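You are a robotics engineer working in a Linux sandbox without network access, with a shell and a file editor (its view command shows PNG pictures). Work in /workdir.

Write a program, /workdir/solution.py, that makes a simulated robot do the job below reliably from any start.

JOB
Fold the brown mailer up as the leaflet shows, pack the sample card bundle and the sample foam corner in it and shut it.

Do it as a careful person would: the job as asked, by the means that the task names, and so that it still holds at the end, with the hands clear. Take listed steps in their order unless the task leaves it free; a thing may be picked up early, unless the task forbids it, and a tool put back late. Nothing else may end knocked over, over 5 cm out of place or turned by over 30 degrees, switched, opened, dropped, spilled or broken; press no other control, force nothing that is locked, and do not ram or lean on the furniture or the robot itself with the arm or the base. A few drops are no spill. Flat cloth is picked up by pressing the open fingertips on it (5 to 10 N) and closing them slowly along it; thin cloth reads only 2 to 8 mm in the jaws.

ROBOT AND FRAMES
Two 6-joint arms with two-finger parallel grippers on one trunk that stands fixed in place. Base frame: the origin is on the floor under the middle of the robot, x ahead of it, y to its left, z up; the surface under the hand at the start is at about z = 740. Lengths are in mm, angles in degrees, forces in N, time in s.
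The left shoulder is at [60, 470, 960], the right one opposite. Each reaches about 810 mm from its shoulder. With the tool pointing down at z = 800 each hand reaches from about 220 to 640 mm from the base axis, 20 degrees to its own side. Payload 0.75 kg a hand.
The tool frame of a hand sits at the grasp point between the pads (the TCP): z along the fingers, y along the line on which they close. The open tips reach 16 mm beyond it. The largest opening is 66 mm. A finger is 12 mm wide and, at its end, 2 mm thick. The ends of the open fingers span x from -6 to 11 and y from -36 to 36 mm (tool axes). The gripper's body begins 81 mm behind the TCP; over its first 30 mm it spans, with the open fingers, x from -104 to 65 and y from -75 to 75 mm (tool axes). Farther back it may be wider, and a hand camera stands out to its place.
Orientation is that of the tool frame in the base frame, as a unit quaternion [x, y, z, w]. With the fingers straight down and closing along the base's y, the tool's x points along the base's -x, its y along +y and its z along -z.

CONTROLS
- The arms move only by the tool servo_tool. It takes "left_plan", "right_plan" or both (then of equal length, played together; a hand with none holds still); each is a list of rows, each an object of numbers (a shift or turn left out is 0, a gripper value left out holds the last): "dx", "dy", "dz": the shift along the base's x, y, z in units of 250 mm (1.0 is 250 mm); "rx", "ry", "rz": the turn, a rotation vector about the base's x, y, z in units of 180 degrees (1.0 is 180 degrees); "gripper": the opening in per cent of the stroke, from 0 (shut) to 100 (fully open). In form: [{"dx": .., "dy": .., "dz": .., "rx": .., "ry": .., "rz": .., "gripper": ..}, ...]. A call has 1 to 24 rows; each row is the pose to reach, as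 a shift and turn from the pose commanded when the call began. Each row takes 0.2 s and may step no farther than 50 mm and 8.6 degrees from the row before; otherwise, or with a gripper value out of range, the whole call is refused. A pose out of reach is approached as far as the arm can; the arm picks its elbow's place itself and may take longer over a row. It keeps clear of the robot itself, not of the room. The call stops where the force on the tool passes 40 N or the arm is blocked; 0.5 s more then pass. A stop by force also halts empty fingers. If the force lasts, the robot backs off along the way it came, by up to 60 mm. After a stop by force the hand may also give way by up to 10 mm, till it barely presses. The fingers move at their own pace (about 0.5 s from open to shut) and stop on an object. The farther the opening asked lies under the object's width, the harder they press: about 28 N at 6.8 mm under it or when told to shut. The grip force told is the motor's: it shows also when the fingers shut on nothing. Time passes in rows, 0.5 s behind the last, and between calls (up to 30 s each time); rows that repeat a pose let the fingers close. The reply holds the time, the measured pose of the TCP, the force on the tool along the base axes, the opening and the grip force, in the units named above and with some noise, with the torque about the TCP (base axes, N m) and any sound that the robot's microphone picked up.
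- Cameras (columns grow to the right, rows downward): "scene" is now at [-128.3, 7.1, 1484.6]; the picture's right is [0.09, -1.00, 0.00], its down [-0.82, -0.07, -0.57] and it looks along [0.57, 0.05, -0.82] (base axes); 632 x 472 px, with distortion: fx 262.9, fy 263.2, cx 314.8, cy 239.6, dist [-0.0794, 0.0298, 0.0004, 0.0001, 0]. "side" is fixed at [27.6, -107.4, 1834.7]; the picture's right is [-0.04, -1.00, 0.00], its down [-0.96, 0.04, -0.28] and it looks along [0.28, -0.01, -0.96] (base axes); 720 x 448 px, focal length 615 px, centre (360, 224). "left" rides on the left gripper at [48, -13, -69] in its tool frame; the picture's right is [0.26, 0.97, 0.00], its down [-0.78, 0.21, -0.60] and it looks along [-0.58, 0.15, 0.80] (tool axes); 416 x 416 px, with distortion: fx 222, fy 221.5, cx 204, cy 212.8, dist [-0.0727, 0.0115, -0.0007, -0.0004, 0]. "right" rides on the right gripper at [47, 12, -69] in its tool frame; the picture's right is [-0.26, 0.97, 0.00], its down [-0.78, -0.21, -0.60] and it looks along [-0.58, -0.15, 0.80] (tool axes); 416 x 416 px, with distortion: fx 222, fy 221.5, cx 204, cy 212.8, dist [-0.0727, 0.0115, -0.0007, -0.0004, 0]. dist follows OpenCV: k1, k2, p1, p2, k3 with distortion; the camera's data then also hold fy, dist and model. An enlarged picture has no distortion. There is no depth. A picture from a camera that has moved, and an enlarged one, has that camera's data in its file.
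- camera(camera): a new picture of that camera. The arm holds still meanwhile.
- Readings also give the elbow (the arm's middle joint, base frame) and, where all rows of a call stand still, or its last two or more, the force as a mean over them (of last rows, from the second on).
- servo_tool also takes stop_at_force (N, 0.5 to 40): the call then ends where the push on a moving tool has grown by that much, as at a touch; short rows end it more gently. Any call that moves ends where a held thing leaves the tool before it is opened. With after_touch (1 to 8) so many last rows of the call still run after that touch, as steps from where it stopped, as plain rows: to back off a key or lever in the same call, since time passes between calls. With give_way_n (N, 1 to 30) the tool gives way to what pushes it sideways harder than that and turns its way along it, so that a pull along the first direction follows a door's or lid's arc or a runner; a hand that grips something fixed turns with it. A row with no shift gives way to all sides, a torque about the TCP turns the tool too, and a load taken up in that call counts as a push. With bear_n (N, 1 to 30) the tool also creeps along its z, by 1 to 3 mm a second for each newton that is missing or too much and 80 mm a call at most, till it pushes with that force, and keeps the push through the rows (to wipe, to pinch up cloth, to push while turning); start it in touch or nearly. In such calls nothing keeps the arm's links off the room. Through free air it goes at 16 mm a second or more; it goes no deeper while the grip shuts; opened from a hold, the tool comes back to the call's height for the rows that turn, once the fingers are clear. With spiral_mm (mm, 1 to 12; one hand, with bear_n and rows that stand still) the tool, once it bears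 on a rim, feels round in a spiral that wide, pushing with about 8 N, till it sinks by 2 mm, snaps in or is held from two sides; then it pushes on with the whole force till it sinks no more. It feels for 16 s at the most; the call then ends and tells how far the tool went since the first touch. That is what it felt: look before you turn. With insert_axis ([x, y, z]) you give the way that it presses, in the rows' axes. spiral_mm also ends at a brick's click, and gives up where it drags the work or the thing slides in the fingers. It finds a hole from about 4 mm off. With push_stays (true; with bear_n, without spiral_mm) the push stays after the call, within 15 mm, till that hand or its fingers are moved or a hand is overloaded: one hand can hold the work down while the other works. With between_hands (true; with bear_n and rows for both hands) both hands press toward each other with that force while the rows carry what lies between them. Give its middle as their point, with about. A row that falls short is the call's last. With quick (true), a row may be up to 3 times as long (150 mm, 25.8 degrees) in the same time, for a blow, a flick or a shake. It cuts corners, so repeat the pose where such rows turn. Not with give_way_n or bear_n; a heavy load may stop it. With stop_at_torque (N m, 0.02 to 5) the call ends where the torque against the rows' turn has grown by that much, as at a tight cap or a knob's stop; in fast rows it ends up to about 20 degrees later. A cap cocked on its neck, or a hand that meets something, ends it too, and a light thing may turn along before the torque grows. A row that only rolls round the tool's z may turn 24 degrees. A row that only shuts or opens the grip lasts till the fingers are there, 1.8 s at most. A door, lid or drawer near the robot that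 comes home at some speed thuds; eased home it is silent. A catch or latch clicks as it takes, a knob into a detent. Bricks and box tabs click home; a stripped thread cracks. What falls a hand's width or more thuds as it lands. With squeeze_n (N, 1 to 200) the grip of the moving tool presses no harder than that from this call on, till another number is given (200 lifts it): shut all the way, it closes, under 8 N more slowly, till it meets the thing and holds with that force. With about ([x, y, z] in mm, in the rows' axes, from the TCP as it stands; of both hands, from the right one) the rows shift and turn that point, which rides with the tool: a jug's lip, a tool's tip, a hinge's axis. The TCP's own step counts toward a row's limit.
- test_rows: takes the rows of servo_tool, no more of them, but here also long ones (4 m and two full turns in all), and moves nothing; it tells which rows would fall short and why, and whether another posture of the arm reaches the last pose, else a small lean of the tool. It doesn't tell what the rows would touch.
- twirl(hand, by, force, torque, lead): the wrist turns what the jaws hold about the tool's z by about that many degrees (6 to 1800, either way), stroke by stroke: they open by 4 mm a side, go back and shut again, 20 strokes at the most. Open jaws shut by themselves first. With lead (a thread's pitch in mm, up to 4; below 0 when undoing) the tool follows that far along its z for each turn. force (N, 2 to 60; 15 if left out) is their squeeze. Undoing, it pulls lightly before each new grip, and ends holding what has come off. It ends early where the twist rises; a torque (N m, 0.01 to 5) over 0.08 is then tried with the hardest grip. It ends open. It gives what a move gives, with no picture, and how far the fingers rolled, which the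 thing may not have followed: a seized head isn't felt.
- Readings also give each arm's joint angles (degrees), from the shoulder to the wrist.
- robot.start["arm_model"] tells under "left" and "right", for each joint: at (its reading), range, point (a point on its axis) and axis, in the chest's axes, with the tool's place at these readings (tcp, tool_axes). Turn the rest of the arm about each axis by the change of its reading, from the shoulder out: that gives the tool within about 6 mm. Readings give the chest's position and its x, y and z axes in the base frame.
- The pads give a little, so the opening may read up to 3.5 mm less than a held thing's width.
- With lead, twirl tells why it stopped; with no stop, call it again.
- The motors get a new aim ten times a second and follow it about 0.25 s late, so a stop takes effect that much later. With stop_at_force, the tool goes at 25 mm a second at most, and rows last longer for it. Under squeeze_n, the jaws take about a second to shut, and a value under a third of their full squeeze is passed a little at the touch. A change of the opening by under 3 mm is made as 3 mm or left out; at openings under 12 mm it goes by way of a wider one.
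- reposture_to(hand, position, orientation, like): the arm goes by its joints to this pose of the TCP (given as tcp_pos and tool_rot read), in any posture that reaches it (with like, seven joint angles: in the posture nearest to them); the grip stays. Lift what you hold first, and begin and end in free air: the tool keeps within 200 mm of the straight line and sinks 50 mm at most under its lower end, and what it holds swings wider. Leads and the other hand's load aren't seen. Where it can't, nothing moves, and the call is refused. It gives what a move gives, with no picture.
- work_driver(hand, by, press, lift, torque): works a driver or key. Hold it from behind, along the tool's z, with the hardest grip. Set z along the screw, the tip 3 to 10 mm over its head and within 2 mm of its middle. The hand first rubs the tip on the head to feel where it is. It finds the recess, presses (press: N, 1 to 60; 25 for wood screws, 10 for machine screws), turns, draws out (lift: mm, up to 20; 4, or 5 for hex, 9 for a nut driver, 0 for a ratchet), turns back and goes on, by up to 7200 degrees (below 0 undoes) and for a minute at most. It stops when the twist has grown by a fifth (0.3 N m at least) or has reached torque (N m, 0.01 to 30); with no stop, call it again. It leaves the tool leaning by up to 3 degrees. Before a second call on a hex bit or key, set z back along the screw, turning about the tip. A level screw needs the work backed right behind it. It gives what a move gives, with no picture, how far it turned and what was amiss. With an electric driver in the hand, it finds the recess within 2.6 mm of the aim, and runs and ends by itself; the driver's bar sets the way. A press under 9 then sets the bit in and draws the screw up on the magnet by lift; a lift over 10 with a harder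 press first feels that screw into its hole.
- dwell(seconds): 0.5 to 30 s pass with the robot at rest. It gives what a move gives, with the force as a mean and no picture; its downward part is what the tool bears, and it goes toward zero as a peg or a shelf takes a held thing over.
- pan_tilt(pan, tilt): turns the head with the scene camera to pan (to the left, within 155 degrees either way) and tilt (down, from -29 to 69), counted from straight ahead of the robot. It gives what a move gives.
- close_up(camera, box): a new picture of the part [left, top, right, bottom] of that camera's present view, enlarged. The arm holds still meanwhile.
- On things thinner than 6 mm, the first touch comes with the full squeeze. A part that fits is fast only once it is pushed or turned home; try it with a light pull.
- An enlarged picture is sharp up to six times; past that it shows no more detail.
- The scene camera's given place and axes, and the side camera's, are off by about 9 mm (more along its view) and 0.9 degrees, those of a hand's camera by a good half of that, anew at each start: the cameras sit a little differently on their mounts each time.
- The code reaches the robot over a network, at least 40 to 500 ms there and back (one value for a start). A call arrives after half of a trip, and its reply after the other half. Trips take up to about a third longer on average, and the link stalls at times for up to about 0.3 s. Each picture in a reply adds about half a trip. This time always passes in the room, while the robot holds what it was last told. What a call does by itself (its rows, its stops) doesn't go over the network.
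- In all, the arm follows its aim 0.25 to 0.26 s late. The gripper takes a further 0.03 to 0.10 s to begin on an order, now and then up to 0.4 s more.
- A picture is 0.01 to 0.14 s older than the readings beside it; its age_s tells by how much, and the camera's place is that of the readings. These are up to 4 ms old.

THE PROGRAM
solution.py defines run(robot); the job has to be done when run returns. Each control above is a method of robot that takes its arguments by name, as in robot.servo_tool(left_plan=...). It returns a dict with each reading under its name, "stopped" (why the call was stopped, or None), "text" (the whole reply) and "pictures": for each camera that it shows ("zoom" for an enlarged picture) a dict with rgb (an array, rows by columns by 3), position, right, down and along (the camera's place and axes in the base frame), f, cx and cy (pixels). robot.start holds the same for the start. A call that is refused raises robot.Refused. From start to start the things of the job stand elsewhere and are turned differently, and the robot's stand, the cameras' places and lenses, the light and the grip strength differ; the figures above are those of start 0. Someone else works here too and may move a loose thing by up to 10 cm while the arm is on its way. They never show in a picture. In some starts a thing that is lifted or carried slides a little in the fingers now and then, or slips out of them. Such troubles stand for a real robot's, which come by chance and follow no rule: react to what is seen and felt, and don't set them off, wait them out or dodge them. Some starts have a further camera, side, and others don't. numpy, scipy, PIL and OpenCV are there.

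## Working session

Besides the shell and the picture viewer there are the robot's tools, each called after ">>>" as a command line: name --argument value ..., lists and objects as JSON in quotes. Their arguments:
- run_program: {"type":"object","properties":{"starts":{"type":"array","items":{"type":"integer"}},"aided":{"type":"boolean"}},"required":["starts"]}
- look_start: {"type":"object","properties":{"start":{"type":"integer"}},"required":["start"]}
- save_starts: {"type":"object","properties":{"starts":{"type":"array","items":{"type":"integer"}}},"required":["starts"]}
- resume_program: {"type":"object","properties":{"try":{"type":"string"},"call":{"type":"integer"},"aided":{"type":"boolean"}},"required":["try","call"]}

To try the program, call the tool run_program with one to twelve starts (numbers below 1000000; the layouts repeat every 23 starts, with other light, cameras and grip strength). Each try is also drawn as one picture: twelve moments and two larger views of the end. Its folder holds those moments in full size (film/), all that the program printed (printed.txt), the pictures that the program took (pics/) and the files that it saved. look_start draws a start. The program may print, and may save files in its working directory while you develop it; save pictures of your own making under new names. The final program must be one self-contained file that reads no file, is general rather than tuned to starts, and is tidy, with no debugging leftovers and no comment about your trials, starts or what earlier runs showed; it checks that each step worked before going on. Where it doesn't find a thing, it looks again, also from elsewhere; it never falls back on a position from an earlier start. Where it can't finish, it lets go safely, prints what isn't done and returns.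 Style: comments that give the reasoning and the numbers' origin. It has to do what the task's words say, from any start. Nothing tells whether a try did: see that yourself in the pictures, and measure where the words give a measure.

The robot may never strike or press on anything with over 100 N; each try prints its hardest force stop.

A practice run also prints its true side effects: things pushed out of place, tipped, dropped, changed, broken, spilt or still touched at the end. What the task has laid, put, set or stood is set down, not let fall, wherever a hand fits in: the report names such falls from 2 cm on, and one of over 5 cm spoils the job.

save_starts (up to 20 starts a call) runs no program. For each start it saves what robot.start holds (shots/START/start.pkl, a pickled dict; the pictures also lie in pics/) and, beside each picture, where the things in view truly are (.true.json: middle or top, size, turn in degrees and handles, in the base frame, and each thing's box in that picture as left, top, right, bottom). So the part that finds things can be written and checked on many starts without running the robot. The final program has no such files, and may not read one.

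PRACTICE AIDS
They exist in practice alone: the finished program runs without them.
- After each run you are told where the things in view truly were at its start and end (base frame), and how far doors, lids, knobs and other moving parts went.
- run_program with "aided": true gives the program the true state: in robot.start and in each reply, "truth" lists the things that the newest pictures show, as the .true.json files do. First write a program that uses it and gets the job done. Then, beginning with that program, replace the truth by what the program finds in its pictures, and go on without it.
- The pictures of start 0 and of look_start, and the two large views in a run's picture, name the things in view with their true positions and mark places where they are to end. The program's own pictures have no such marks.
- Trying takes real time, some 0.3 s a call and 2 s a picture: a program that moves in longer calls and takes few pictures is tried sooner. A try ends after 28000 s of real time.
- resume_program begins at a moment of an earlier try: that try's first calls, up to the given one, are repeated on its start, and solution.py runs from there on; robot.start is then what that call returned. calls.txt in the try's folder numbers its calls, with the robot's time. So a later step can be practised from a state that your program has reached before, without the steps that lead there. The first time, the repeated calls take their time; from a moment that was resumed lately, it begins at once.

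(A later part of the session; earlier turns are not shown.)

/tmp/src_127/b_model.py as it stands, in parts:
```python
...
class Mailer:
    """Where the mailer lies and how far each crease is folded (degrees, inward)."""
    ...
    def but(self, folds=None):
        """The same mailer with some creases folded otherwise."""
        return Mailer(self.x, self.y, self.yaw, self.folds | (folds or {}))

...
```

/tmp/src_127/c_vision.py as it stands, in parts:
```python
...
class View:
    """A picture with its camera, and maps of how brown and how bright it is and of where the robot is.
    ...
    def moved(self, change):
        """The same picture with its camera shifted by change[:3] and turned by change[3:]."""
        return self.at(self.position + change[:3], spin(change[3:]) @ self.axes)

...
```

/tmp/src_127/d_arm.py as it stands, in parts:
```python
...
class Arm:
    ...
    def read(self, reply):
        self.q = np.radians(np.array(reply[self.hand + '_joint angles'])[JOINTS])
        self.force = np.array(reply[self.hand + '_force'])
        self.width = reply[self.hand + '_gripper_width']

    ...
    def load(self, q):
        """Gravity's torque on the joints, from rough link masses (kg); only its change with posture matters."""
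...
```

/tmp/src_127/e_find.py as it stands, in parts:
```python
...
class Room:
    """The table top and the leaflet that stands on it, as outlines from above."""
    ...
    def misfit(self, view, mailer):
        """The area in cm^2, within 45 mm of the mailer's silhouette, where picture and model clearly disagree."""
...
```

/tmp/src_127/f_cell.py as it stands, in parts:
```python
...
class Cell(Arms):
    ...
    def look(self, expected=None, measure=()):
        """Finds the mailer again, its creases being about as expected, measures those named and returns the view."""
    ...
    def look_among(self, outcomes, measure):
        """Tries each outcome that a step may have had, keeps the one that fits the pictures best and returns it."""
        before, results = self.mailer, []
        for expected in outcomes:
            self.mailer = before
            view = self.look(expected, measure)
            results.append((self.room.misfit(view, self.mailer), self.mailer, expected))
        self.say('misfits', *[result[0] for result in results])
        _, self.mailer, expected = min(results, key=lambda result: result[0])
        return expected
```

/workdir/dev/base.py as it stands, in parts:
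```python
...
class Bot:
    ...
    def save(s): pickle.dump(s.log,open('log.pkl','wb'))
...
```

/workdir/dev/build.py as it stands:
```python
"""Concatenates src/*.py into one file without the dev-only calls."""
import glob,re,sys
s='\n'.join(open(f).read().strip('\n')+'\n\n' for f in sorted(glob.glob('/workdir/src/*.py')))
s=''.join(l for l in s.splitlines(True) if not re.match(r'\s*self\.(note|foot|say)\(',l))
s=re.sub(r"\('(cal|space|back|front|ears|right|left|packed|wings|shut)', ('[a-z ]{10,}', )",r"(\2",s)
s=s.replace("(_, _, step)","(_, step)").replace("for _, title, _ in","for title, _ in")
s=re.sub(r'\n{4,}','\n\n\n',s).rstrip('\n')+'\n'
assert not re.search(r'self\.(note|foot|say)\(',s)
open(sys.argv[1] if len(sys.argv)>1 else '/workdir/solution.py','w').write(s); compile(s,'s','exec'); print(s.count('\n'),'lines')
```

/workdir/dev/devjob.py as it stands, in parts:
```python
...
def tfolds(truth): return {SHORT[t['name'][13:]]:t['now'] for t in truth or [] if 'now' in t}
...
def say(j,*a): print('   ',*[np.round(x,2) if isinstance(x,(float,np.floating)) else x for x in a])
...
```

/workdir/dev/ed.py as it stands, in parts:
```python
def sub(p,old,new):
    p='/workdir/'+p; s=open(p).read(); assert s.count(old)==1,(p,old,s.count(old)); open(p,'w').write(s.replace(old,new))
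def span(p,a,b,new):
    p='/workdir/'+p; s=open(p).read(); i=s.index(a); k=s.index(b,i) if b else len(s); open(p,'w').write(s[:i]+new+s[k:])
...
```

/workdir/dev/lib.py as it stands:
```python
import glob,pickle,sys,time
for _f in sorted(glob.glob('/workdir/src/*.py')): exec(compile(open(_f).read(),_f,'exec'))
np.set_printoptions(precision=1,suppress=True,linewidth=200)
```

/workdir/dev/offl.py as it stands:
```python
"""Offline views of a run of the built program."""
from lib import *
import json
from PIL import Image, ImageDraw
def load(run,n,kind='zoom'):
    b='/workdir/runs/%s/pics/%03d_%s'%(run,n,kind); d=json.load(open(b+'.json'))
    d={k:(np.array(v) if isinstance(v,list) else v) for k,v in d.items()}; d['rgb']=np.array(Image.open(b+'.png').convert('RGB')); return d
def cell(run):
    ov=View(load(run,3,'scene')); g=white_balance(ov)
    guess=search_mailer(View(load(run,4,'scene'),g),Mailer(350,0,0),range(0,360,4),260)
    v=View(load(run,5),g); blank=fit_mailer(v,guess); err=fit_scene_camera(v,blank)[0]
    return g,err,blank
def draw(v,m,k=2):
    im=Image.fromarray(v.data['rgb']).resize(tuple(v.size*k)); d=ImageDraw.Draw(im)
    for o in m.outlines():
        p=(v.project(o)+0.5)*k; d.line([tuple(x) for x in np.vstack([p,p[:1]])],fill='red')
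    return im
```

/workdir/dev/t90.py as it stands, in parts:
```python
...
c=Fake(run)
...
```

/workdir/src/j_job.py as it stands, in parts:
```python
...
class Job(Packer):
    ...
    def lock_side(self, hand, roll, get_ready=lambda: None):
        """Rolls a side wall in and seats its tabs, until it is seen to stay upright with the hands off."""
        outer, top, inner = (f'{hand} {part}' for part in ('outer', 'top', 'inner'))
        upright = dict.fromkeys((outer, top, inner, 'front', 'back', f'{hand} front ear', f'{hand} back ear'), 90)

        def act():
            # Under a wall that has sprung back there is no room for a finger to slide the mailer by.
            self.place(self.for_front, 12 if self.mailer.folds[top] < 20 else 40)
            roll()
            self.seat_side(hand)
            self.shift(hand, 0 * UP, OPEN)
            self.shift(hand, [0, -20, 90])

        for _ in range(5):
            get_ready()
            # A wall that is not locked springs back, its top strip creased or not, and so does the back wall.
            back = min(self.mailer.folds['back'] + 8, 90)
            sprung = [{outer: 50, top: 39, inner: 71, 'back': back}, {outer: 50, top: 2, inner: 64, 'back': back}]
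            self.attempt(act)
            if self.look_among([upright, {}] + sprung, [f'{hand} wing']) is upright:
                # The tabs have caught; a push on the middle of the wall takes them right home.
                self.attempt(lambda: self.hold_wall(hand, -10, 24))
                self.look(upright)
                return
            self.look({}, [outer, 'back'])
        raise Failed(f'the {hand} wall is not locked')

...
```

```bash
cd /workdir/dev; cat > /tmp/e1.py <<'E'
from ed import *
span(F, '''        """Tries each outcome that a step may have had''', None,
'''        """Fits each outcome that a step may have had and keeps the best fit; returns whether it is the first one."""
        before, fits = self.mailer, []
        for expected in outcomes:
            self.mailer = before
            view = self.look(expected, measure)
            fits.append((self.room.misfit(view, self.mailer), view, self.mailer))
        self.say('misfits', *[fit[0] for fit in fits])
        least, view, self.mailer = min(fits, key=lambda fit: fit[0])
        # The first outcome may have lost only by a poor fit of the lid, so it is also tried on the best fit.
        # A side wall in the wrong pose makes 30 cm^2 or more.
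        hoped = self.mailer.but(outcomes[0])
        if least < fits[0][0] and self.room.misfit(view, hoped) < 8:
            self.mailer = hoped
            return True
        return least == fits[0][0]
''')
sub(J, "[f'{hand} wing']) is upright:", "[f'{hand} wing']):")
E
PYTHONPATH=.:$PYTHONPATH python3 /tmp/e1.py; tail -22 ../src/f_cell.py; cd /workdir; for f in $(grep -l misfits runs/1[0-2]*/notes.txt); do awk -v f=$f '/misfits/ && $2>20 {print f, $0}' $f; done | cut -c1-100; sed -n 1,60p dev/devjob.py
```

```text
            angles = range(-50 if 'ear' in name else -4, 131, 4)      # only an ear can hang outward
            mailer = max((base.but({name: float(angle)}) for base in bases for angle in angles),
                         key=lambda m: edge_support(view, tensor, m, name))
        self.mailer = fit_mailer(view, mailer, loose | dict.fromkeys(measure, 3), 4)
        return view

    def look_among(self, outcomes, measure):
        """Fits each outcome that a step may have had and keeps the best fit; returns whether it is the first one."""
        before, fits = self.mailer, []
        for expected in outcomes:
            self.mailer = before
            view = self.look(expected, measure)
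            fits.append((self.room.misfit(view, self.mailer), view, self.mailer))
        self.say('misfits', *[fit[0] for fit in fits])
        least, view, self.mailer = min(fits, key=lambda fit: fit[0])
        # The first outcome may have lost only by a poor fit of the lid, so it is also tried on the best fit.
        # A side wall in the wrong pose makes 30 cm^2 or more.
        hoped = self.mailer.but(outcomes[0])
        if least < fits[0][0] and self.room.misfit(view, hoped) < 8:
            self.mailer = hoped
            return True
        return least == fits[0][0]
runs/110_start1/notes.txt     misfits 53.64 67.13 4.89 4.66
runs/110_start11/notes.txt     misfits 56.66 64.64 0.0 2.88
runs/110_start11/notes.txt     misfits 66.17 0.0 0.0 2.86
runs/110_start11/notes.txt     misfits 42.33 0.0 0.0 2.7
runs/110_start13/notes.txt     misfits 55.31 55.23 3.97 2.51
runs/110_start13/notes.txt     misfits 61.82 3.47 1.4 3.99
runs/110_start13/notes.txt     misfits 96.79 1.78 1.83 4.1
runs/110_start3/notes.txt     misfits 121.39 53.4 3.73 3.1
runs/110_start3/notes.txt     misfits 97.78 3.05 0.67 3.6
runs/110_start3/notes.txt     misfits 67.64 0.92 0.82 4.04
runs/110_start9/notes.txt     misfits 153.76 56.74 0.19 3.06
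runs/110_start9/notes.txt     misfits 36.82 0.18 0.15 2.51
runs/110_start9/notes.txt     misfits 131.84 0.18 0.19 2.38
runs/114_start0/notes.txt     misfits 42.41 24.87 49.56 44.64
runs/114_start0/notes.txt     misfits 51.83 39.37 45.18 42.03
runs/114_start0/notes.txt     misfits 177.59 94.05 43.14 44.17
runs/114_start1/notes.txt     misfits 71.9 64.22 0.4 3.08
runs/114_start13/notes.txt     misfits 124.57 54.06 0.08 2.4
runs/114_start13/notes.txt     misfits 129.25 0.32 0.47 2.83
runs/114_start22/notes.txt     misfits 131.1 54.37 0.19 3.61
runs/114_start22/notes.txt     misfits 141.66 4.1 4.18 2.02
runs/114_start6/notes.txt     misfits 79.7 57.71 0.69 3.45
runs/114_start6/notes.txt     misfits 118.6 0.65 0.62 3.51
runs/115_start10/notes.txt     misfits 113.91 50.65 0.07 3.88
runs/115_start13/notes.txt     misfits 90.15 54.94 0.14 2.48
runs/115_start13/notes.txt     misfits 112.4 3.68 3.63 2.47
from lib import *
import os
SHORT={'front wall':'front','back wall':'back','lid':'lid','tuck flap':'flap'}
for _h in HANDS: SHORT.update({_h+' outer wall':_h+' outer',_h+' wall top':_h+' top',_h+' inner wall':_h+' inner',_h+' front ear':_h+' front ear',_h+' back ear':_h+' back ear',_h+' lid wing':_h+' wing'})
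def tfolds(truth): return {SHORT[t['name'][13:]]:t['now'] for t in truth or [] if 'now' in t}
def tpose(truth):
    for t in truth or []:
        if t['name']=='brown mailer': return t['centre'][:2]+[t['yaw'],t['tilt']]
    return []
def ab(n): return ''.join(w[0] for w in n.split()) if ' ' in n else n
def fs(f,lim=1.5): return ' '.join('%s=%.0f'%(ab(k),v) for k,v in sorted(f.items()) if abs(v)>lim)
class Rec:
    def __init__(s,robot): s.robot=robot; s.start=robot.start; s.log=[]; s.n=0; s.truth=None; s.job=None; s.tag=''; s.Refused=robot.Refused
    def __getattr__(s,name):
        f=getattr(s.robot,name)
        def call(**kw):
            r=f(**kw); s.n+=1
            if r.get('stopped'): print('STOP',s.n,r['stopped'])
            if 'sound' in r.get('text','').lower() or 'click' in r.get('text','').lower(): print('HEARD',s.n,r.get('heard','?'+r['text'][-80:]))
            for c,p in (r.get('pictures') or {}).items():
                if name not in('camera','close_up'): continue
                s.truth=r.get('truth'); p=dict(p); p['truth']=s.truth; p['tag']=s.tag; p['n']=s.n; p['state']={k:v for k,v in s.job.reply.items() if k not in('pictures','text','truth','arm_model')}
                j=s.job; p['scene_error']=j.scene_error; p['gains']=j.gains; p['mailer']=j.mailer and (j.mailer.x,j.mailer.y,j.mailer.yaw,dict(j.mailer.folds)); p['errors']={h:j.arm[h].errors for h in HANDS}; p['guess']=s.__dict__.get('guess'); p['mounts']={h:(j.arm[h].mount.position,j.arm[h].mount.axes,j.arm[h].pose()) for h in HANDS if getattr(j.arm[h],'mount',None)}
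                s.log.append((kw.get('camera')+('_zoom' if c=='zoom' else ''),p))
            return r
        return call
def begin(robot,cls,ck=None):
    rec=Rec(robot)
    if ck:
        d=pickle.load(open(ck,'rb')); j=object.__new__(cls); j.gains=(1,1,1); j.clicks=0; j.stopped=''; j.patience=np.inf; j.order=list(HANDS); j.__dict__.update(d['job']); j.robot=rec; rec.n=d['n']; j.reply=d['reply']; [(a.__dict__.setdefault('synced',True),a.__dict__.setdefault('trail',[])) for a in j.arm.values()]
    else: j=cls(rec)
    rec.job=j; return j
def check(j,name):
    if getattr(j,'dry',0): return
    d={k:v for k,v in j.__dict__.items() if k not in('robot','reply') and not callable(v)}
    o=d['overview'].at(d['overview'].position,d['overview'].axes); d['overview']=o
    for v in [o]+[a.mount for a in j.arm.values() if getattr(a,'mount',None)]:
        for k in ('rgb','bright','brown','robot'): v.__dict__.pop(k,None)
        v.data={k:x for k,x in v.data.items() if k!='rgb'}
    pickle.dump(dict(job=d,n=j.robot.n,reply={k:v for k,v in j.reply.items() if k!='pictures'}),open('ck_%s.pkl'%name,'wb')); isinstance(name,str) and print('CK',name,j.robot.n)
def end(j): pickle.dump(j.robot.log,open('log.pkl','wb'))
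def peek(j,tag,P=None,rad=150):
    j.robot.tag=tag
    if P is None: v=j.mailer_view(j.mailer)
    else: v=j.close_up(j.mailer.world(np.array(P)+rad*np.array([[1,0,0],[-1,0,0],[0,1,0],[0,-1,0]])))
    j.robot.tag=''; f=tfolds(j.robot.truth); print(tag,'|',fs(f),tpose(j.robot.truth)); return v,f
def tip(j,h,t=TIP): p,R=j.arm[h].pose(); return j.mailer.local(p+R@t)
def rep(j,h,tag='',t=TIP):
    a=j.arm[h]; p,R=a.pose(a.wanted); print(tag,h[0],'want',j.mailer.local(p+R@t),'at',tip(j,h,t),'F',a.force@j.mailer.axes)
def at(j,P,R,g=None,t=TIP,F=(0,0,0)):
    R=j.mailer.axes@R; return Way(j.mailer.world(P)-R@t,R,g,j.mailer.axes@F)
class Dry:
    start=None; Refused=Exception
    def dwell(s,**k): return s.job.reply
def dry(j):
    def play(commands,**o):
        for h,p in commands.items():
            a=j.arm[h]; a.command=p[-1][0]; a.q=a.command+a.lag(a.command,0)
            for q,g in p:
                if g is not None: a.opening=g; a.width=max(g,6)
```

```bash
cd /workdir/dev; cat > t91.py <<'E'
from devjob import *
for run in '110_start1 110_start11 110_start13 110_start3 110_start9 114_start0 114_start1 114_start13 114_start22 114_start6 115_start10 115_start13'.split():
    d='/workdir/runs/'+run
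    cks=glob.glob(d+'/ck_*.pkl') or glob.glob('/workdir/runs/1[01]*_'+run.split('_')[1]+'/ck_ears.pkl')
    room=pickle.load(open(cks[0],'rb'))['job']['room']
    L=[p for k,p in pickle.load(open(d+'/log.pkl','rb')) if k=='scene_zoom']
    out=[]
    for i in range(4,len(L)):
        p=L[i]
        if p['n']-L[i-4]['n']>14 or not p['mailer'] or p['mailer'][3]['left back ear']<60: continue
        f=tfolds(p['truth'])
        if 'right outer' not in f and 'left outer' not in f: continue
        hand='left' if p['mailer'][3]['right top']>80 and p['mailer'][3]['left outer']>20 else 'right'
        up=dict.fromkeys((f'{hand} outer',f'{hand} top',f'{hand} inner','front','back',f'{hand} front ear',f'{hand} back ear'),90)
        v=View(p,p['gains']).moved(p['scene_error']); m=Mailer(*p['mailer'])
        out.append('%s o=%s:%.0f'%(hand[0],round(f.get(hand+' outer',-99)),room.misfit(v,m.but(up))))
    print(run,' '.join(dict.fromkeys(out)))
E
PYTHONPATH=.:$PYTHONPATH python3 t91.py
python3 - <<'E'
import re
s=open('/workdir/dev/t90.py').read()
s=s[:s.index('ims=[]')]+'''
class Seq(Fake):
    def close_up(s,points):
        v=View(load(s.run,s.n),s.gains).moved(s.scene_error); s.n+=1; return v
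c.__class__=Seq
c.n=556; print(c.look_among([upright,{}]+sprung,['left wing']),{a:round(c.mailer.folds[a]) for a in (outer,top,inner,'back','lid','flap','left wing')})
'''
open('/workdir/dev/t92.py','w').write(s)
E
PYTHONPATH=.:$PYTHONPATH python3 t92.py
```

```text
342.73140723076614 -114.71600589789618 -121.30396801370969
381.62814274121996 22.327061692363692 -91.53666448152825
    misfits 50.5 115.6 45.3 43.8
True {'left outer': 90, 'left top': 90, 'left inner': 90, 'back': 90, 'lid': -2, 'flap': 2, 'left wing': -3}Traceback (most recent call last):
  File "/workdir/dev/t91.py", line 6, in <module>
    L=[p for k,p in pickle.load(open(d+'/log.pkl','rb')) if k=='scene_zoom']
                                ~~~~^^^^^^^^^^^^^^^^^^^
FileNotFoundError: [Errno 2] No such file or directory: '/workdir/runs/110_start1/log.pkl'
```

```bash
cd /workdir; df -h . | tail -1; for r in 110_start11 114_start13 115_start10 120_start405 121_start405; do echo $r: $(ls runs/$r | tr '\n' ' '); ls runs/$r/pics | wc -l; done; ls runs/*/log.pkl | tail -20; ls runs/120_start405/pics | grep png | sort -n | tail -60 | tr '\n' ' '
```

```text
/dev/vda        252G  8.7G   73G  11% /
110_start11: calls.txt ck_102.pkl ck_117.pkl ck_136.pkl ck_157.pkl ck_187.pkl ck_197.pkl ck_207.pkl ck_223.pkl ck_237.pkl ck_265.pkl ck_292.pkl ck_320.pkl ck_330.pkl ck_351.pkl ck_373.pkl ck_383.pkl ck_405.pkl ck_406.pkl ck_457.pkl ck_458.pkl ck_459.pkl ck_460.pkl ck_461.pkl ck_477.pkl ck_480.pkl ck_483.pkl ck_486.pkl ck_487.pkl ck_500.pkl ck_503.pkl ck_506.pkl ck_509.pkl ck_510.pkl ck_91.pkl ck_back.pkl ck_cal.pkl ck_ears.pkl ck_front.pkl ck_space.pkl film.png moves.pkl notes.txt printed.txt solution.py
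0
114_start13: calls.txt ck_111.pkl ck_128.pkl ck_147.pkl ck_177.pkl ck_187.pkl ck_197.pkl ck_211.pkl ck_226.pkl ck_251.pkl ck_278.pkl ck_305.pkl ck_315.pkl ck_336.pkl ck_358.pkl ck_368.pkl ck_390.pkl ck_391.pkl ck_438.pkl ck_439.pkl ck_440.pkl ck_441.pkl ck_442.pkl ck_471.pkl ck_472.pkl ck_473.pkl ck_474.pkl ck_475.pkl ck_512.pkl ck_515.pkl ck_518.pkl ck_524.pkl ck_532.pkl ck_588.pkl ck_589.pkl ck_590.pkl ck_591.pkl ck_599.pkl ck_609.pkl ck_610.pkl ck_621.pkl ck_639.pkl ck_650.pkl ck_663.pkl ck_666.pkl ck_697.pkl ck_700.pkl ck_72.pkl ck_755.pkl ck_758.pkl ck_796.pkl ck_799.pkl ck_83.pkl ck_94.pkl ck_back.pkl ck_cal.pkl ck_ears.pkl ck_front.pkl ck_left.pkl ck_packed.pkl ck_right.pkl ck_shut.pkl ck_space.pkl ck_wings.pkl film.png moves.pkl notes.txt printed.txt solution.py
0
115_start10: calls.txt ck_106.pkl ck_123.pkl ck_141.pkl ck_158.pkl ck_176.pkl ck_206.pkl ck_216.pkl ck_226.pkl ck_243.pkl ck_257.pkl ck_285.pkl ck_312.pkl ck_339.pkl ck_349.pkl ck_370.pkl ck_392.pkl ck_402.pkl ck_425.pkl ck_426.pkl ck_479.pkl ck_480.pkl ck_481.pkl ck_482.pkl ck_483.pkl ck_524.pkl ck_529.pkl ck_532.pkl ck_537.pkl ck_545.pkl ck_606.pkl ck_607.pkl ck_608.pkl ck_609.pkl ck_617.pkl ck_627.pkl ck_628.pkl ck_649.pkl ck_667.pkl ck_694.pkl ck_707.pkl ck_710.pkl ck_74.pkl ck_741.pkl ck_744.pkl ck_797.pkl ck_800.pkl ck_833.pkl ck_836.pkl ck_86.pkl ck_96.pkl ck_back.pkl ck_cal.pkl ck_ears.pkl ck_front.pkl ck_left.pkl ck_packed.pkl ck_right.pkl ck_shut.pkl ck_space.pkl ck_wings.pkl film.png moves.pkl notes.txt printed.txt solution.py
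0
120_start405: calls.txt film film.png pics printed.txt solution.py
202
121_start405: calls.txt ck_108.pkl ck_122.pkl ck_138.pkl ck_156.pkl ck_174.pkl ck_204.pkl ck_214.pkl ck_224.pkl ck_241.pkl ck_258.pkl ck_287.pkl ck_314.pkl ck_341.pkl ck_351.pkl ck_372.pkl ck_394.pkl ck_404.pkl ck_427.pkl ck_428.pkl ck_472.pkl ck_475.pkl ck_480.pkl ck_485.pkl ck_493.pkl ck_73.pkl ck_86.pkl ck_97.pkl ck_back.pkl ck_cal.pkl ck_ears.pkl ck_front.pkl ck_right.pkl ck_space.pkl film film.png log.pkl moves.pkl notes.txt pics printed.txt solution.py
240
runs/101_start2/log.pkl
runs/104_start5/log.pkl
runs/105_start5/log.pkl
runs/107_start5/log.pkl
runs/109_start9/log.pkl
runs/112_start0/log.pkl
runs/121_start405/log.pkl
runs/123_start0/log.pkl
runs/123_start398/log.pkl
runs/123_start400/log.pkl
runs/123_start401/log.pkl
runs/123_start405/log.pkl
runs/123_start407/log.pkl
runs/125_start405/log.pkl
runs/125_start506/log.pkl
runs/125_start511/log.pkl
runs/125_start514/log.pkl
runs/126_start16/log.pkl
runs/126_start18/log.pkl
runs/126_start405/log.pkl
119_zoom.png 120_scene.png 121_zoom.png 134_zoom.png 147_zoom.png 167_zoom.png 186_zoom.png 205_zoom.png 210_zoom.png 234_zoom.png 245_zoom.png 256_zoom.png 274_zoom.png 293_zoom.png 309_zoom.png 313_zoom.png 335_zoom.png 340_zoom.png 360_zoom.png 364_zoom.png 384_zoom.png 395_zoom.png 399_zoom.png 414_zoom.png 419_zoom.png 434_zoom.png 445_zoom.png 450_zoom.png 465_zoom.png 466_zoom.png 486_zoom.png 487_scene.png 488_zoom.png 489_scene.png 490_zoom.png 491_scene.png 492_zoom.png 493_zoom.png 494_zoom.png 495_zoom.png 515_zoom.png 516_zoom.png 517_zoom.png 518_zoom.png 519_zoom.png 539_zoom.png 540_zoom.png 541_zoom.png 542_zoom.png 543_zoom.png 563_zoom.png 564_zoom.png 565_zoom.png 566_zoom.png 567_zoom.png 587_zoom.png 588_zoom.png 589_zoom.png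 590_zoom.png 591_zoom.png ls: cannot access 'runs/110_start11/pics': No such file or directory
ls: cannot access 'runs/114_start13/pics': No such file or directory
ls: cannot access 'runs/115_start10/pics': No such file or directory
```

```bash
cd /workdir/dev; cat > t93.py <<'E'
from offl import *
import os,multiprocessing as mp
class Fake(Cell):
    def __init__(s,run):
        s.run=run; s.gains,s.scene_error,blank=cell(run)
        n=min(int(f[:3]) for f in os.listdir('/workdir/runs/%s/pics'%run) if f.endswith('scene.png') and len(f)==13 and int(f[:3])>40)
        s.room=Room(View(load(run,n,'scene'),s.gains).moved(s.scene_error),blank)
    def close_up(s,points): return View(load(s.run,s.n),s.gains).moved(s.scene_error)
    def scene(s): return s.close_up(None)
    def say(s,*a): s.said=[round(x,1) for x in a[1:]]
def work(run):
    Z=sorted(int(f.split('_')[0]) for f in os.listdir('/workdir/runs/%s/pics'%run) if f.endswith('zoom.png'))
    A=set(int(f.split('_')[0]) for f in os.listdir('/workdir/runs/%s/pics'%run) if f.endswith('zoom.png') or f.endswith('scene.png'))
    seq=[n for n in Z if 440<n<700 and n-1 not in A and all(n+k in A for k in range(5))]
    if not seq: return []
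    c=Fake(run); out=[]
    for n in seq:
        base={k:88 for k in ['front','right front ear','right back ear','left front ear','left back ear']}|{'back':60,'right outer':32,'right inner':14,'left inner':14}
        hand='right'
        outer, top, inner = (f'{hand} {part}' for part in ('outer', 'top', 'inner'))
        upright = dict.fromkeys((outer, top, inner, 'front', 'back', f'{hand} front ear', f'{hand} back ear'), 90)
        sprung = [{outer: 50, top: 39, inner: 71, 'back': 68}, {outer: 50, top: 2, inner: 64, 'back': 68}]
        c.mailer=Mailer(390,0,-90,base); c.n=max(k for k in Z if k<n+12 and all(j in A for j in range(n,k+1)))
        r=c.look_among([upright,{}]+sprung,['right wing'])
        out.append((run,c.n,r,c.said))
    return out
runs=sorted(r for r in os.listdir('/workdir/runs') if r[:3] in('120','124'))
with mp.Pool(6) as p: R=[x for o in p.map(work,runs) for x in o]
W,H=240,180; im=Image.new('RGB',(W*7,H*((len(R)+6)//7)))
for i,(run,n,r,said) in enumerate(R):
    print(run,n,r,said)
    a=Image.fromarray(load(run,n)['rgb']).resize((W,H)); ImageDraw.Draw(a).text((2,2),f'{run[-3:]} {n} {r}',fill='yellow' if r else 'red'); im.paste(a,((i%7)*W,(i//7)*H))
im.save('/workdir/v/t93.png')
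E
OMP_NUM_THREADS=1 PYTHONPATH=.:$PYTHONPATH python3 t93.py | sed 's/np.float64//g'
```

```text
120_start392 460 True [(1.1), (101.4), (42.9), (41.0)]
120_start397 486 True [(0.7), (172.9), (38.3), (36.8)]
120_start398 471 True [(0.6), (100.2), (41.6), (39.8)]
120_start400 486 True [(0.1), (90.4), (38.8), (37.7)]
120_start401 533 True [(0.3), (91.9), (39.9), (38.5)]
120_start404 485 True [(1.1), (93.2), (43.5), (43.2)]
120_start405 495 False [(168.0), (9.7), (48.4), (47.8)]
120_start405 519 False [(166.9), (23.8), (49.9), (49.3)]
120_start405 543 False [(165.4), (23.1), (49.5), (48.6)]
120_start405 567 False [(166.1), (23.8), (50.0), (49.2)]
120_start405 591 False [(164.2), (23.8), (49.5), (48.7)]
120_start407 468 False [(162.3), (63.0), (0.1), (5.6)]
120_start407 511 True [(1.2), (211.2), (39.7), (38.1)]
120_start409 468 True [(0.2), (105.5), (43.7), (42.3)]
120_start410 495 True [(0.7), (90.9), (40.3), (38.7)]
120_start412 505 True [(0.5), (176.0), (40.1), (38.1)]
124_start506 453 False [(162.5), (21.8), (53.3), (52.3)]
124_start506 477 False [(97.9), (21.9), (54.4), (54.4)]
124_start506 511 False [(105.5), (21.6), (54.5), (53.9)]
124_start506 536 False [(97.3), (21.2), (54.1), (53.4)]
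124_start509 456 True [(0.1), (207.1), (39.5), (37.8)]
124_start511 465 False [(48.1), (20.2), (54.8), (53.4)]
124_start511 489 False [(99.7), (18.3), (53.9), (51.9)]
124_start511 529 False [(151.8), (20.2), (53.9), (51.9)]
124_start511 553 False [(42.5), (19.9), (52.6), (52.6)]
124_start514 459 False [(154.9), (25.9), (59.7), (57.2)]
124_start514 486 False [(151.1), (26.1), (59.8), (58.1)]
124_start514 510 False [(101.4), (25.3), (60.1), (57.8)]
124_start515 514 True [(0.6), (90.2), (39.4), (37.1)]
124_start518 560 True [(0.2), (208.3), (49.0), (47.2)]
124_start520 497 True [(1.7), (96.0), (45.5), (46.4)]
124_start523 487 True [(2.8), (135.6), (47.3), (45.3)]
124_start526 473 True [(0.6), (161.8), (39.0), (38.0)]
124_start528 467 True [(1.0), (163.7), (45.5), (44.0)]
```

View /workdir/v/t93.png

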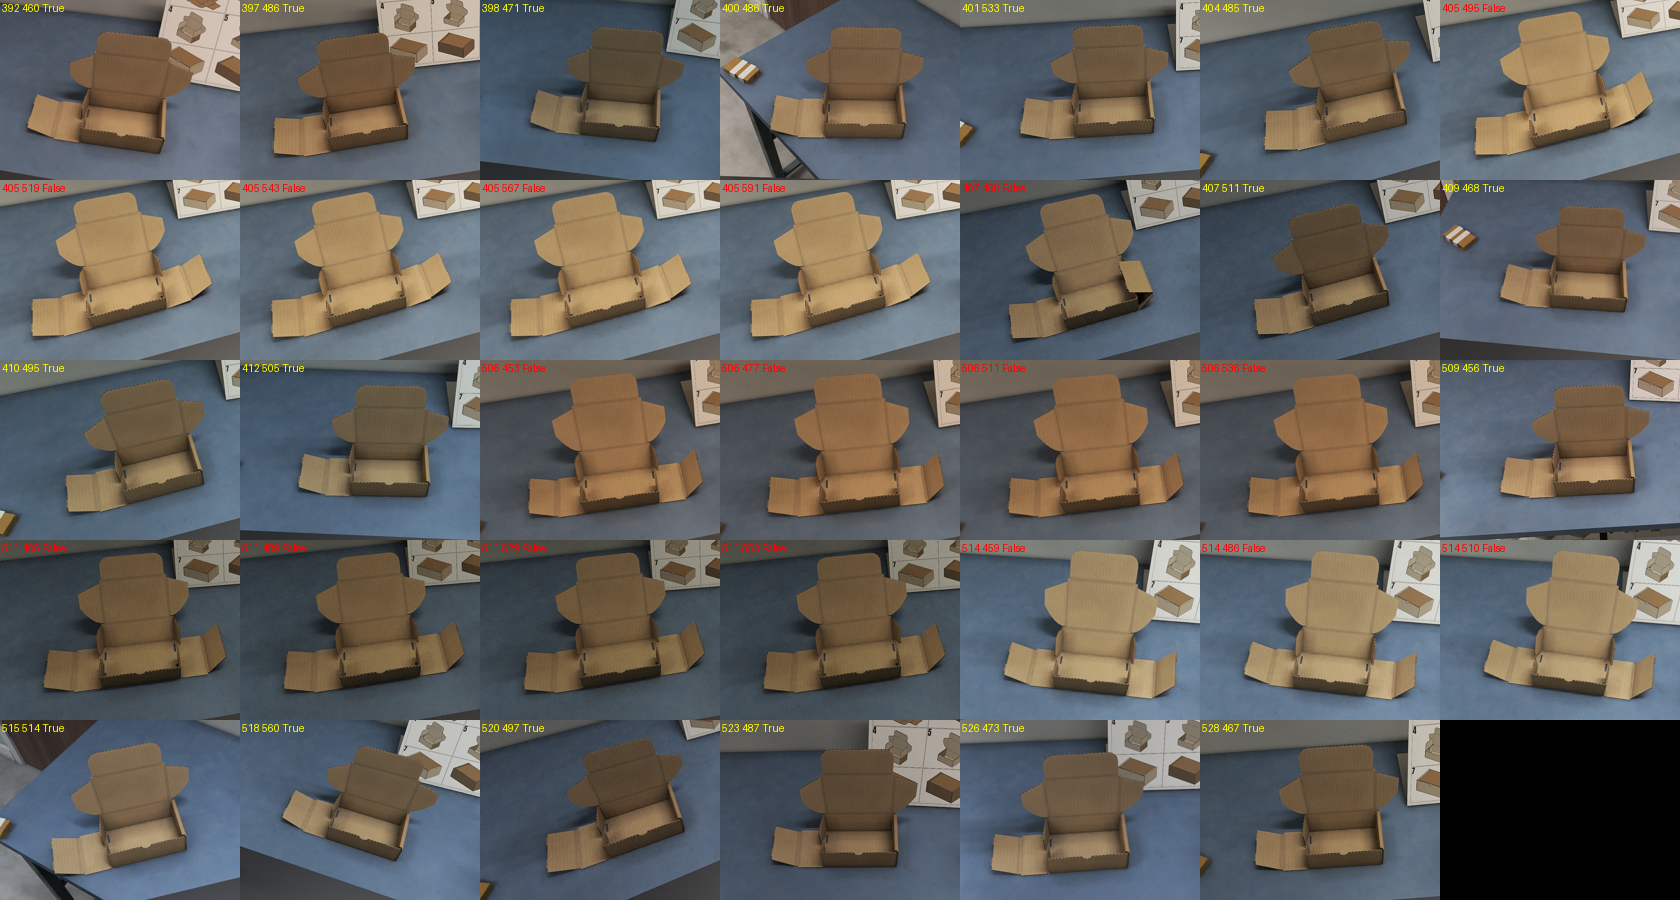

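```bash
cd /workdir; python3 dev/build.py; python3 dev/lint.py solution.py | grep -v '^unused'; awk 'length>120' solution.py; diff /tmp/solution_127.py solution.py; cp solution.py /tmp/solution_129.py; cp -r src /tmp/src_129; cat /tmp/ends.py; ls runs | grep -E 'start(70[0-9]|71[0-9]|72[0-9]|73[0-9])$'
```

```text
2390 lines
1107,1108c1107,1108
<         """Tries each outcome that a step may have had, keeps the one that fits the pictures best and returns it."""
<         before, results = self.mailer, []
---
>         """Fits each outcome that a step may have had and keeps the best fit; returns whether it is the first one."""
>         before, fits = self.mailer, []
1112,1114c1112,1120
<             results.append((self.room.misfit(view, self.mailer), self.mailer, expected))
<         _, self.mailer, expected = min(results, key=lambda result: result[0])
<         return expected
---
>             fits.append((self.room.misfit(view, self.mailer), view, self.mailer))
>         least, view, self.mailer = min(fits, key=lambda fit: fit[0])
>         # The first outcome may have lost only by a poor fit of the lid, so it is also tried on the best fit.
>         # A side wall in the wrong pose makes 30 cm^2 or more.
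>         hoped = self.mailer.but(outcomes[0])
>         if least < fits[0][0] and self.room.misfit(view, hoped) < 8:
>             self.mailer = hoped
>             return True
>         return least == fits[0][0]
2217c2223
<             if self.look_among([upright, {}] + sprung, [f'{hand} wing']) is upright:
---
>             if self.look_among([upright, {}] + sprung, [f'{hand} wing']):
import sys,glob,json
from PIL import Image,ImageDraw
import numpy as np
run=sys.argv[1]; ds=sorted(glob.glob('/workdir/runs/%s_start*'%run)); W,H=316,236
m=Image.new('RGB',(4*W,H*((len(ds)+3)//4)))
for i,d in enumerate(ds):
    p=sorted(glob.glob(d+'/pics/*_zoom.png'))[-1]
    im=Image.open(p).convert('RGB').resize((W,H),Image.LANCZOS); ImageDraw.Draw(im).text((4,4),d.split('start')[-1],fill='yellow')
    m.paste(im,(i%4*W,i//4*H))
m.save('/workdir/v/ends_%s.png'%run)
```

>>> run_program --starts '[704,705,706,707,708,709,710,711,712,713,714,715]'

```text
start 704: the program ran to its end; ended at 1362 s after 720 calls; force stops 1, the hardest at 40 N; side effects: none; picture: runs/129_start704/film.png
truly, at the start (base frame, mm): brown mailer middle [353.0, -128.0, 741.0], turned -121.0 degrees; sample card bundle middle [412.0, 150.0, 748.0], turned -54.0 degrees; brown mailer inside top [356.0, -130.0, 743.0], turned -121.0 degrees; sample foam corner middle [412.0, -426.0, 748.0], turned 9.0 degrees; brown mailer left front ear middle [337.0, 15.0, 741.0], turned to -0.0 degrees (shut 90.0, open 0.0); brown mailer left wall top middle [435.0, 9.0, 741.0], turned to 0.0 degrees (shut 90.0, open 0.0); brown mailer left outer wall middle [417.0, -20.0, 741.0], turned to -0.0 degrees (shut 90.0, open 0.0); brown mailer left inner wall middle [452.0, 39.0, 741.0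], turned to 0.0 degrees (shut 90.0, open 0.0); brown mailer right lid wing middle [449.0, -308.0, 741.0], turned to 0.0 degrees (shut 90.0, open 0.0); brown mailer front wall middle [278.0, -83.0, 741.0], turned to 0.0 degrees (shut 90.0, open 0.0); brown mailer left back ear middle [486.0, -74.0, 741.0], turned to 0.0 degrees (shut 90.0, open 0.0); brown mailer right back ear middle [368.0, -271.0, 741.0], turned to 0.0 degrees (shut 90.0, open 0.0); mailer leaflet middle [726.0, -401.0, 873.0], turned -91.0 degrees; brown mailer tuck flap middle [574.0, -260.0, 741.0], turned to -0.0 degrees (shut 90.0, open 0.0); brown mailer lid middle [503.0, -217.0, 741.0], turned to -0.0 degrees (shut 90.0, open 0.0); brown mailer back wall middle [429.0, -173.0, 741.0], turned to -0.0 degrees (shut 90.0, open 0.0)
truly, at the end (base frame, mm): brown mailer middle [349.0, 4.0, 741.0], turned -90.0 degrees; sample card bundle middle [352.0, 41.0, 751.0], turned -93.0 degrees; brown mailer inside top [353.0, 3.0, 743.0], turned -90.0 degrees; sample foam corner middle [352.0, -22.0, 751.0], turned 172.0 degrees; brown mailer left wall top middle [349.0, 94.0, 804.0], turned to 93.7 degrees (shut 90.0, open 0.0); brown mailer right wall top middle [348.0, -87.0, 804.0], turned to 94.0 degrees (shut 90.0, open 0.0); brown mailer left outer wall middle [349.0, 97.0, 773.0], turned to 89.6 degrees (shut 90.0, open 0.0); brown mailer left front ear middle [317.0, 94.0, 772.0], turned to 89.5 degrees (shut 90.0, open 0.0); brown mailer left inner wall middle [349.0, 90.0, 773.0], turned to 85.7 degrees (shut 90.0, open 0.0); brown mailer right outer wall middle [348.0, -90.0, 773.0], turned to 89.6 degrees (shut 90.0, open 0.0); brown mailer left back ear middle [380.0, 93.0, 771.0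], turned to 89.5 degrees (shut 90.0, open 0.0); brown mailer right front ear middle [316.0, -86.0, 772.0], turned to 89.5 degrees (shut 90.0, open 0.0); brown mailer left lid wing middle [350.0, 80.0, 780.0], turned to 103.2 degrees (shut 90.0, open 0.0); brown mailer right inner wall middle [348.0, -83.0, 773.0], turned to 85.3 degrees (shut 90.0, open 0.0); brown mailer right lid wing middle [349.0, -77.0, 779.0], turned to 93.5 degrees (shut 90.0, open 0.0); brown mailer right back ear middle [379.0, -87.0, 771.0], turned to 89.5 degrees (shut 90.0, open 0.0)
truly, parts that move: brown mailer left front ear turns from 90 (shut) to 0 (open) degrees: -0 at the start, -74.8 to 166.8 on the way, 89.5 at the end; brown mailer left wall top turns from 90 (shut) to 0 (open) degrees: 0 at the start, -0.7 to 95 on the way, 93.7 at the end; brown mailer left outer wall turns from 90 (shut) to 0 (open) degrees: -0 at the start, -0.1 to 90.5 on the way, 89.6 at the end; brown mailer left inner wall turns from 90 (shut) to 0 (open) degrees: 0 at the start, 0 to 132.8 on the way, 85.7 at the end; brown mailer right lid wing turns from 90 (shut) to 0 (open) degrees: 0 at the start, -3.6 to 172 on the way, 93.5 at the end; brown mailer front wall turns from 90 (shut) to 0 (open) degrees: 0 at the start, -0.6 to 160.9 on the way, 89.2 at the end; brown mailer left back ear turns from 90 (shut) to 0 (open) degrees: 0 at the start, -3.6 to 156.8 on the way, 89.5 at the end; brown mailer right back ear turns from 90 (shut) to 0 (open) degrees: 0 at the start, -3.6 to 154.8 on the way, 89.5 at the end
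The mailer is folded, packed and shut.

start 705: the program ran to its end; ended at 1218 s after 675 calls; force stops 1, the hardest at 40 N; side effects: none; picture: runs/129_start705/film.png
truly, at the start (base frame, mm): brown mailer middle [328.0, -53.0, 741.0], turned -111.0 degrees; sample card bundle middle [323.0, 226.0, 748.0], turned -2.0 degrees; brown mailer inside top [332.0, -55.0, 743.0], turned -111.0 degrees; sample foam corner middle [343.0, -340.0, 748.0], turned 90.0 degrees; brown mailer left front ear middle [289.0, 85.0, 741.0], turned to -0.0 degrees (shut 90.0, open 0.0); brown mailer right back ear middle [367.0, -192.0, 741.0], turned to 0.0 degrees (shut 90.0, open 0.0); brown mailer front wall middle [246.0, -21.0, 741.0], turned to 0.0 degrees (shut 90.0, open 0.0); brown mailer right inner wall middle [258.0, -234.0, 741.0], turned to 0.0 degrees (shut 90.0, open 0.0); brown mailer right wall top middle [270.0, -202.0, 741.0], turned to 0.0 degrees (shut 90.0, open 0.0); brown mailer left outer wall middle [373.0, 63.0, 741.0], turned to -0.0 degrees (shut 90.0, open 0.0); brown mailer right outer wall middle [283.0, -170.0, 741.0], turned to -0.0 degrees (shut 90.0, open 0.0); brown mailer left wall top middle [386.0, 96.0, 741.0], turned to 0.0 degrees (shut 90.0, open 0.0); brown mailer right lid wing middle [453.0, -215.0, 741.0], turned to 0.0 degrees (shut 90.0, open 0.0); brown mailer left inner wall middle [398.0, 128.0, 741.0], turned to 0.0 degrees (shut 90.0, open 0.0); brown mailer left back ear middle [451.0, 23.0, 741.0], turned to 0.0 degrees (shut 90.0, open 0.0); brown mailer back wall middle [410.0, -85.0, 741.0], turned to -0.0 degrees (shut 90.0, open 0.0)
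truly, at the end (base frame, mm): brown mailer middle [349.0, 11.0, 741.0], turned -89.0 degrees; sample card bundle middle [350.0, 47.0, 751.0], turned -91.0 degrees; brown mailer inside top [353.0, 11.0, 743.0], turned -89.0 degrees; sample foam corner middle [359.0, -16.0, 751.0], turned 175.0 degrees; brown mailer left wall top middle [348.0, 102.0, 804.0], turned to 93.9 degrees (shut 90.0, open 0.0); brown mailer left outer wall middle [348.0, 105.0, 773.0], turned to 89.6 degrees (shut 90.0, open 0.0); brown mailer right wall top middle [350.0, -79.0, 804.0], turned to 94.0 degrees (shut 90.0, open 0.0); brown mailer left front ear middle [316.0, 101.0, 772.0], turned to 89.5 degrees (shut 90.0, open 0.0); brown mailer left inner wall middle [348.0, 98.0, 773.0], turned to 85.4 degrees (shut 90.0, open 0.0); brown mailer left back ear middle [379.0, 102.0, 771.0], turned to 89.5 degrees (shut 90.0, open 0.0); brown mailer left lid wing middle [349.0, 88.0, 780.0], turned to 103.3 degrees (shut 90.0, open 0.0); brown mailer right outer wall middle [350.0, -82.0, 773.0], turned to 89.6 degrees (shut 90.0, open 0.0); brown mailer right front ear middle [318.0, -79.0, 772.0], turned to 89.5 degrees (shut 90.0, open 0.0); brown mailer right inner wall middle [350.0, -75.0, 773.0], turned to 85.3 degrees (shut 90.0, open 0.0); brown mailer right lid wing middle [351.0, -69.0, 779.0], turned to 93.0 degrees (shut 90.0, open 0.0); brown mailer right back ear middle [381.0, -78.0, 771.0], turned to 89.5 degrees (shut 90.0, open 0.0)
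truly, parts that move: brown mailer left front ear turns from 90 (shut) to 0 (open) degrees: -0 at the start, -49.4 to 167.7 on the way, 89.5 at the end; brown mailer right back ear turns from 90 (shut) to 0 (open) degrees: 0 at the start, -3 to 156 on the way, 89.5 at the end; brown mailer front wall turns from 90 (shut) to 0 (open) degrees: 0 at the start, 0 to 153.9 on the way, 89.3 at the end; brown mailer right inner wall turns from 90 (shut) to 0 (open) degrees: 0 at the start, 0 to 128.4 on the way, 85.3 at the end; brown mailer right wall top turns from 90 (shut) to 0 (open) degrees: 0 at the start, -0.8 to 95 on the way, 94 at the end; brown mailer left outer wall turns from 90 (shut) to 0 (open) degrees: -0 at the start, -0 to 90.5 on the way, 89.6 at the end; brown mailer right outer wall turns from 90 (shut) to 0 (open) degrees: -0 at the start, -0 to 90.5 on the way, 89.6 at the end; brown mailer left wall top turns from 90 (shut) to 0 (open) degrees: 0 at the start, -0.3 to 95 on the way, 93.9 at the end
The mailer is folded, packed and shut.

start 706: the program ran to its end; ended at 1356 s after 707 calls; force stops 0; side effects: none; picture: runs/129_start706/film.png
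truly, at the start (base frame, mm): brown mailer middle [325.0, -21.0, 741.0], turned -80.0 degrees; sample card bundle middle [371.0, 244.0, 748.0], turned -79.0 degrees; brown mailer inside top [329.0, -20.0, 743.0], turned -80.0 degrees; sample foam corner middle [410.0, -340.0, 748.0], turned -62.0 degrees; brown mailer right inner wall middle [360.0, -212.0, 741.0], turned to 0.0 degrees (shut 90.0, open 0.0); brown mailer right wall top middle [354.0, -178.0, 741.0], turned to 0.0 degrees (shut 90.0, open 0.0); brown mailer right outer wall middle [348.0, -144.0, 741.0], turned to -0.0 degrees (shut 90.0, open 0.0); brown mailer right back ear middle [431.0, -119.0, 741.0], turned to 0.0 degrees (shut 90.0, open 0.0); brown mailer left outer wall middle [303.0, 102.0, 741.0], turned to -0.0 degrees (shut 90.0, open 0.0); brown mailer left back ear middle [390.0, 108.0, 741.0], turned to 0.0 degrees (shut 90.0, open 0.0); brown mailer left wall top middle [296.0, 136.0, 741.0], turned to 0.0 degrees (shut 90.0, open 0.0); brown mailer left inner wall middle [290.0, 170.0, 741.0], turned to 0.0 degrees (shut 90.0, open 0.0); brown mailer right front ear middle [261.0, -150.0, 741.0], turned to -0.0 degrees (shut 90.0, open 0.0); brown mailer back wall middle [412.0, -5.0, 741.0], turned to -0.0 degrees (shut 90.0, open 0.0); brown mailer right lid wing middle [516.0, -93.0, 741.0], turned to 0.0 degrees (shut 90.0, open 0.0); brown mailer left front ear middle [219.0, 76.0, 741.0], turned to -0.0 degrees (shut 90.0, open 0.0)
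truly, at the end (base frame, mm): brown mailer middle [349.0, 3.0, 741.0], turned -92.0 degrees; sample card bundle middle [353.0, 41.0, 751.0], turned -93.0 degrees; brown mailer inside top [353.0, 3.0, 743.0], turned -92.0 degrees; sample foam corner middle [342.0, -19.0, 751.0], turned -93.0 degrees; brown mailer left wall top middle [353.0, 93.0, 804.0], turned to 93.8 degrees (shut 90.0, open 0.0); brown mailer right wall top middle [346.0, -87.0, 804.0], turned to 94.0 degrees (shut 90.0, open 0.0); brown mailer left front ear middle [321.0, 94.0, 772.0], turned to 89.5 degrees (shut 90.0, open 0.0); brown mailer left outer wall middle [353.0, 96.0, 773.0], turned to 89.6 degrees (shut 90.0, open 0.0); brown mailer left inner wall middle [352.0, 89.0, 773.0], turned to 85.6 degrees (shut 90.0, open 0.0); brown mailer right outer wall middle [346.0, -90.0, 773.0], turned to 89.6 degrees (shut 90.0, open 0.0); brown mailer right front ear middle [314.0, -86.0, 772.0], turned to 89.5 degrees (shut 90.0, open 0.0); brown mailer left back ear middle [383.0, 92.0, 771.0], turned to 89.5 degrees (shut 90.0, open 0.0); brown mailer left lid wing middle [353.0, 80.0, 780.0], turned to 103.3 degrees (shut 90.0, open 0.0); brown mailer right inner wall middle [346.0, -83.0, 773.0], turned to 85.3 degrees (shut 90.0, open 0.0); brown mailer right back ear middle [377.0, -88.0, 771.0], turned to 89.5 degrees (shut 90.0, open 0.0); brown mailer right lid wing middle [347.0, -77.0, 779.0], turned to 93.8 degrees (shut 90.0, open 0.0)
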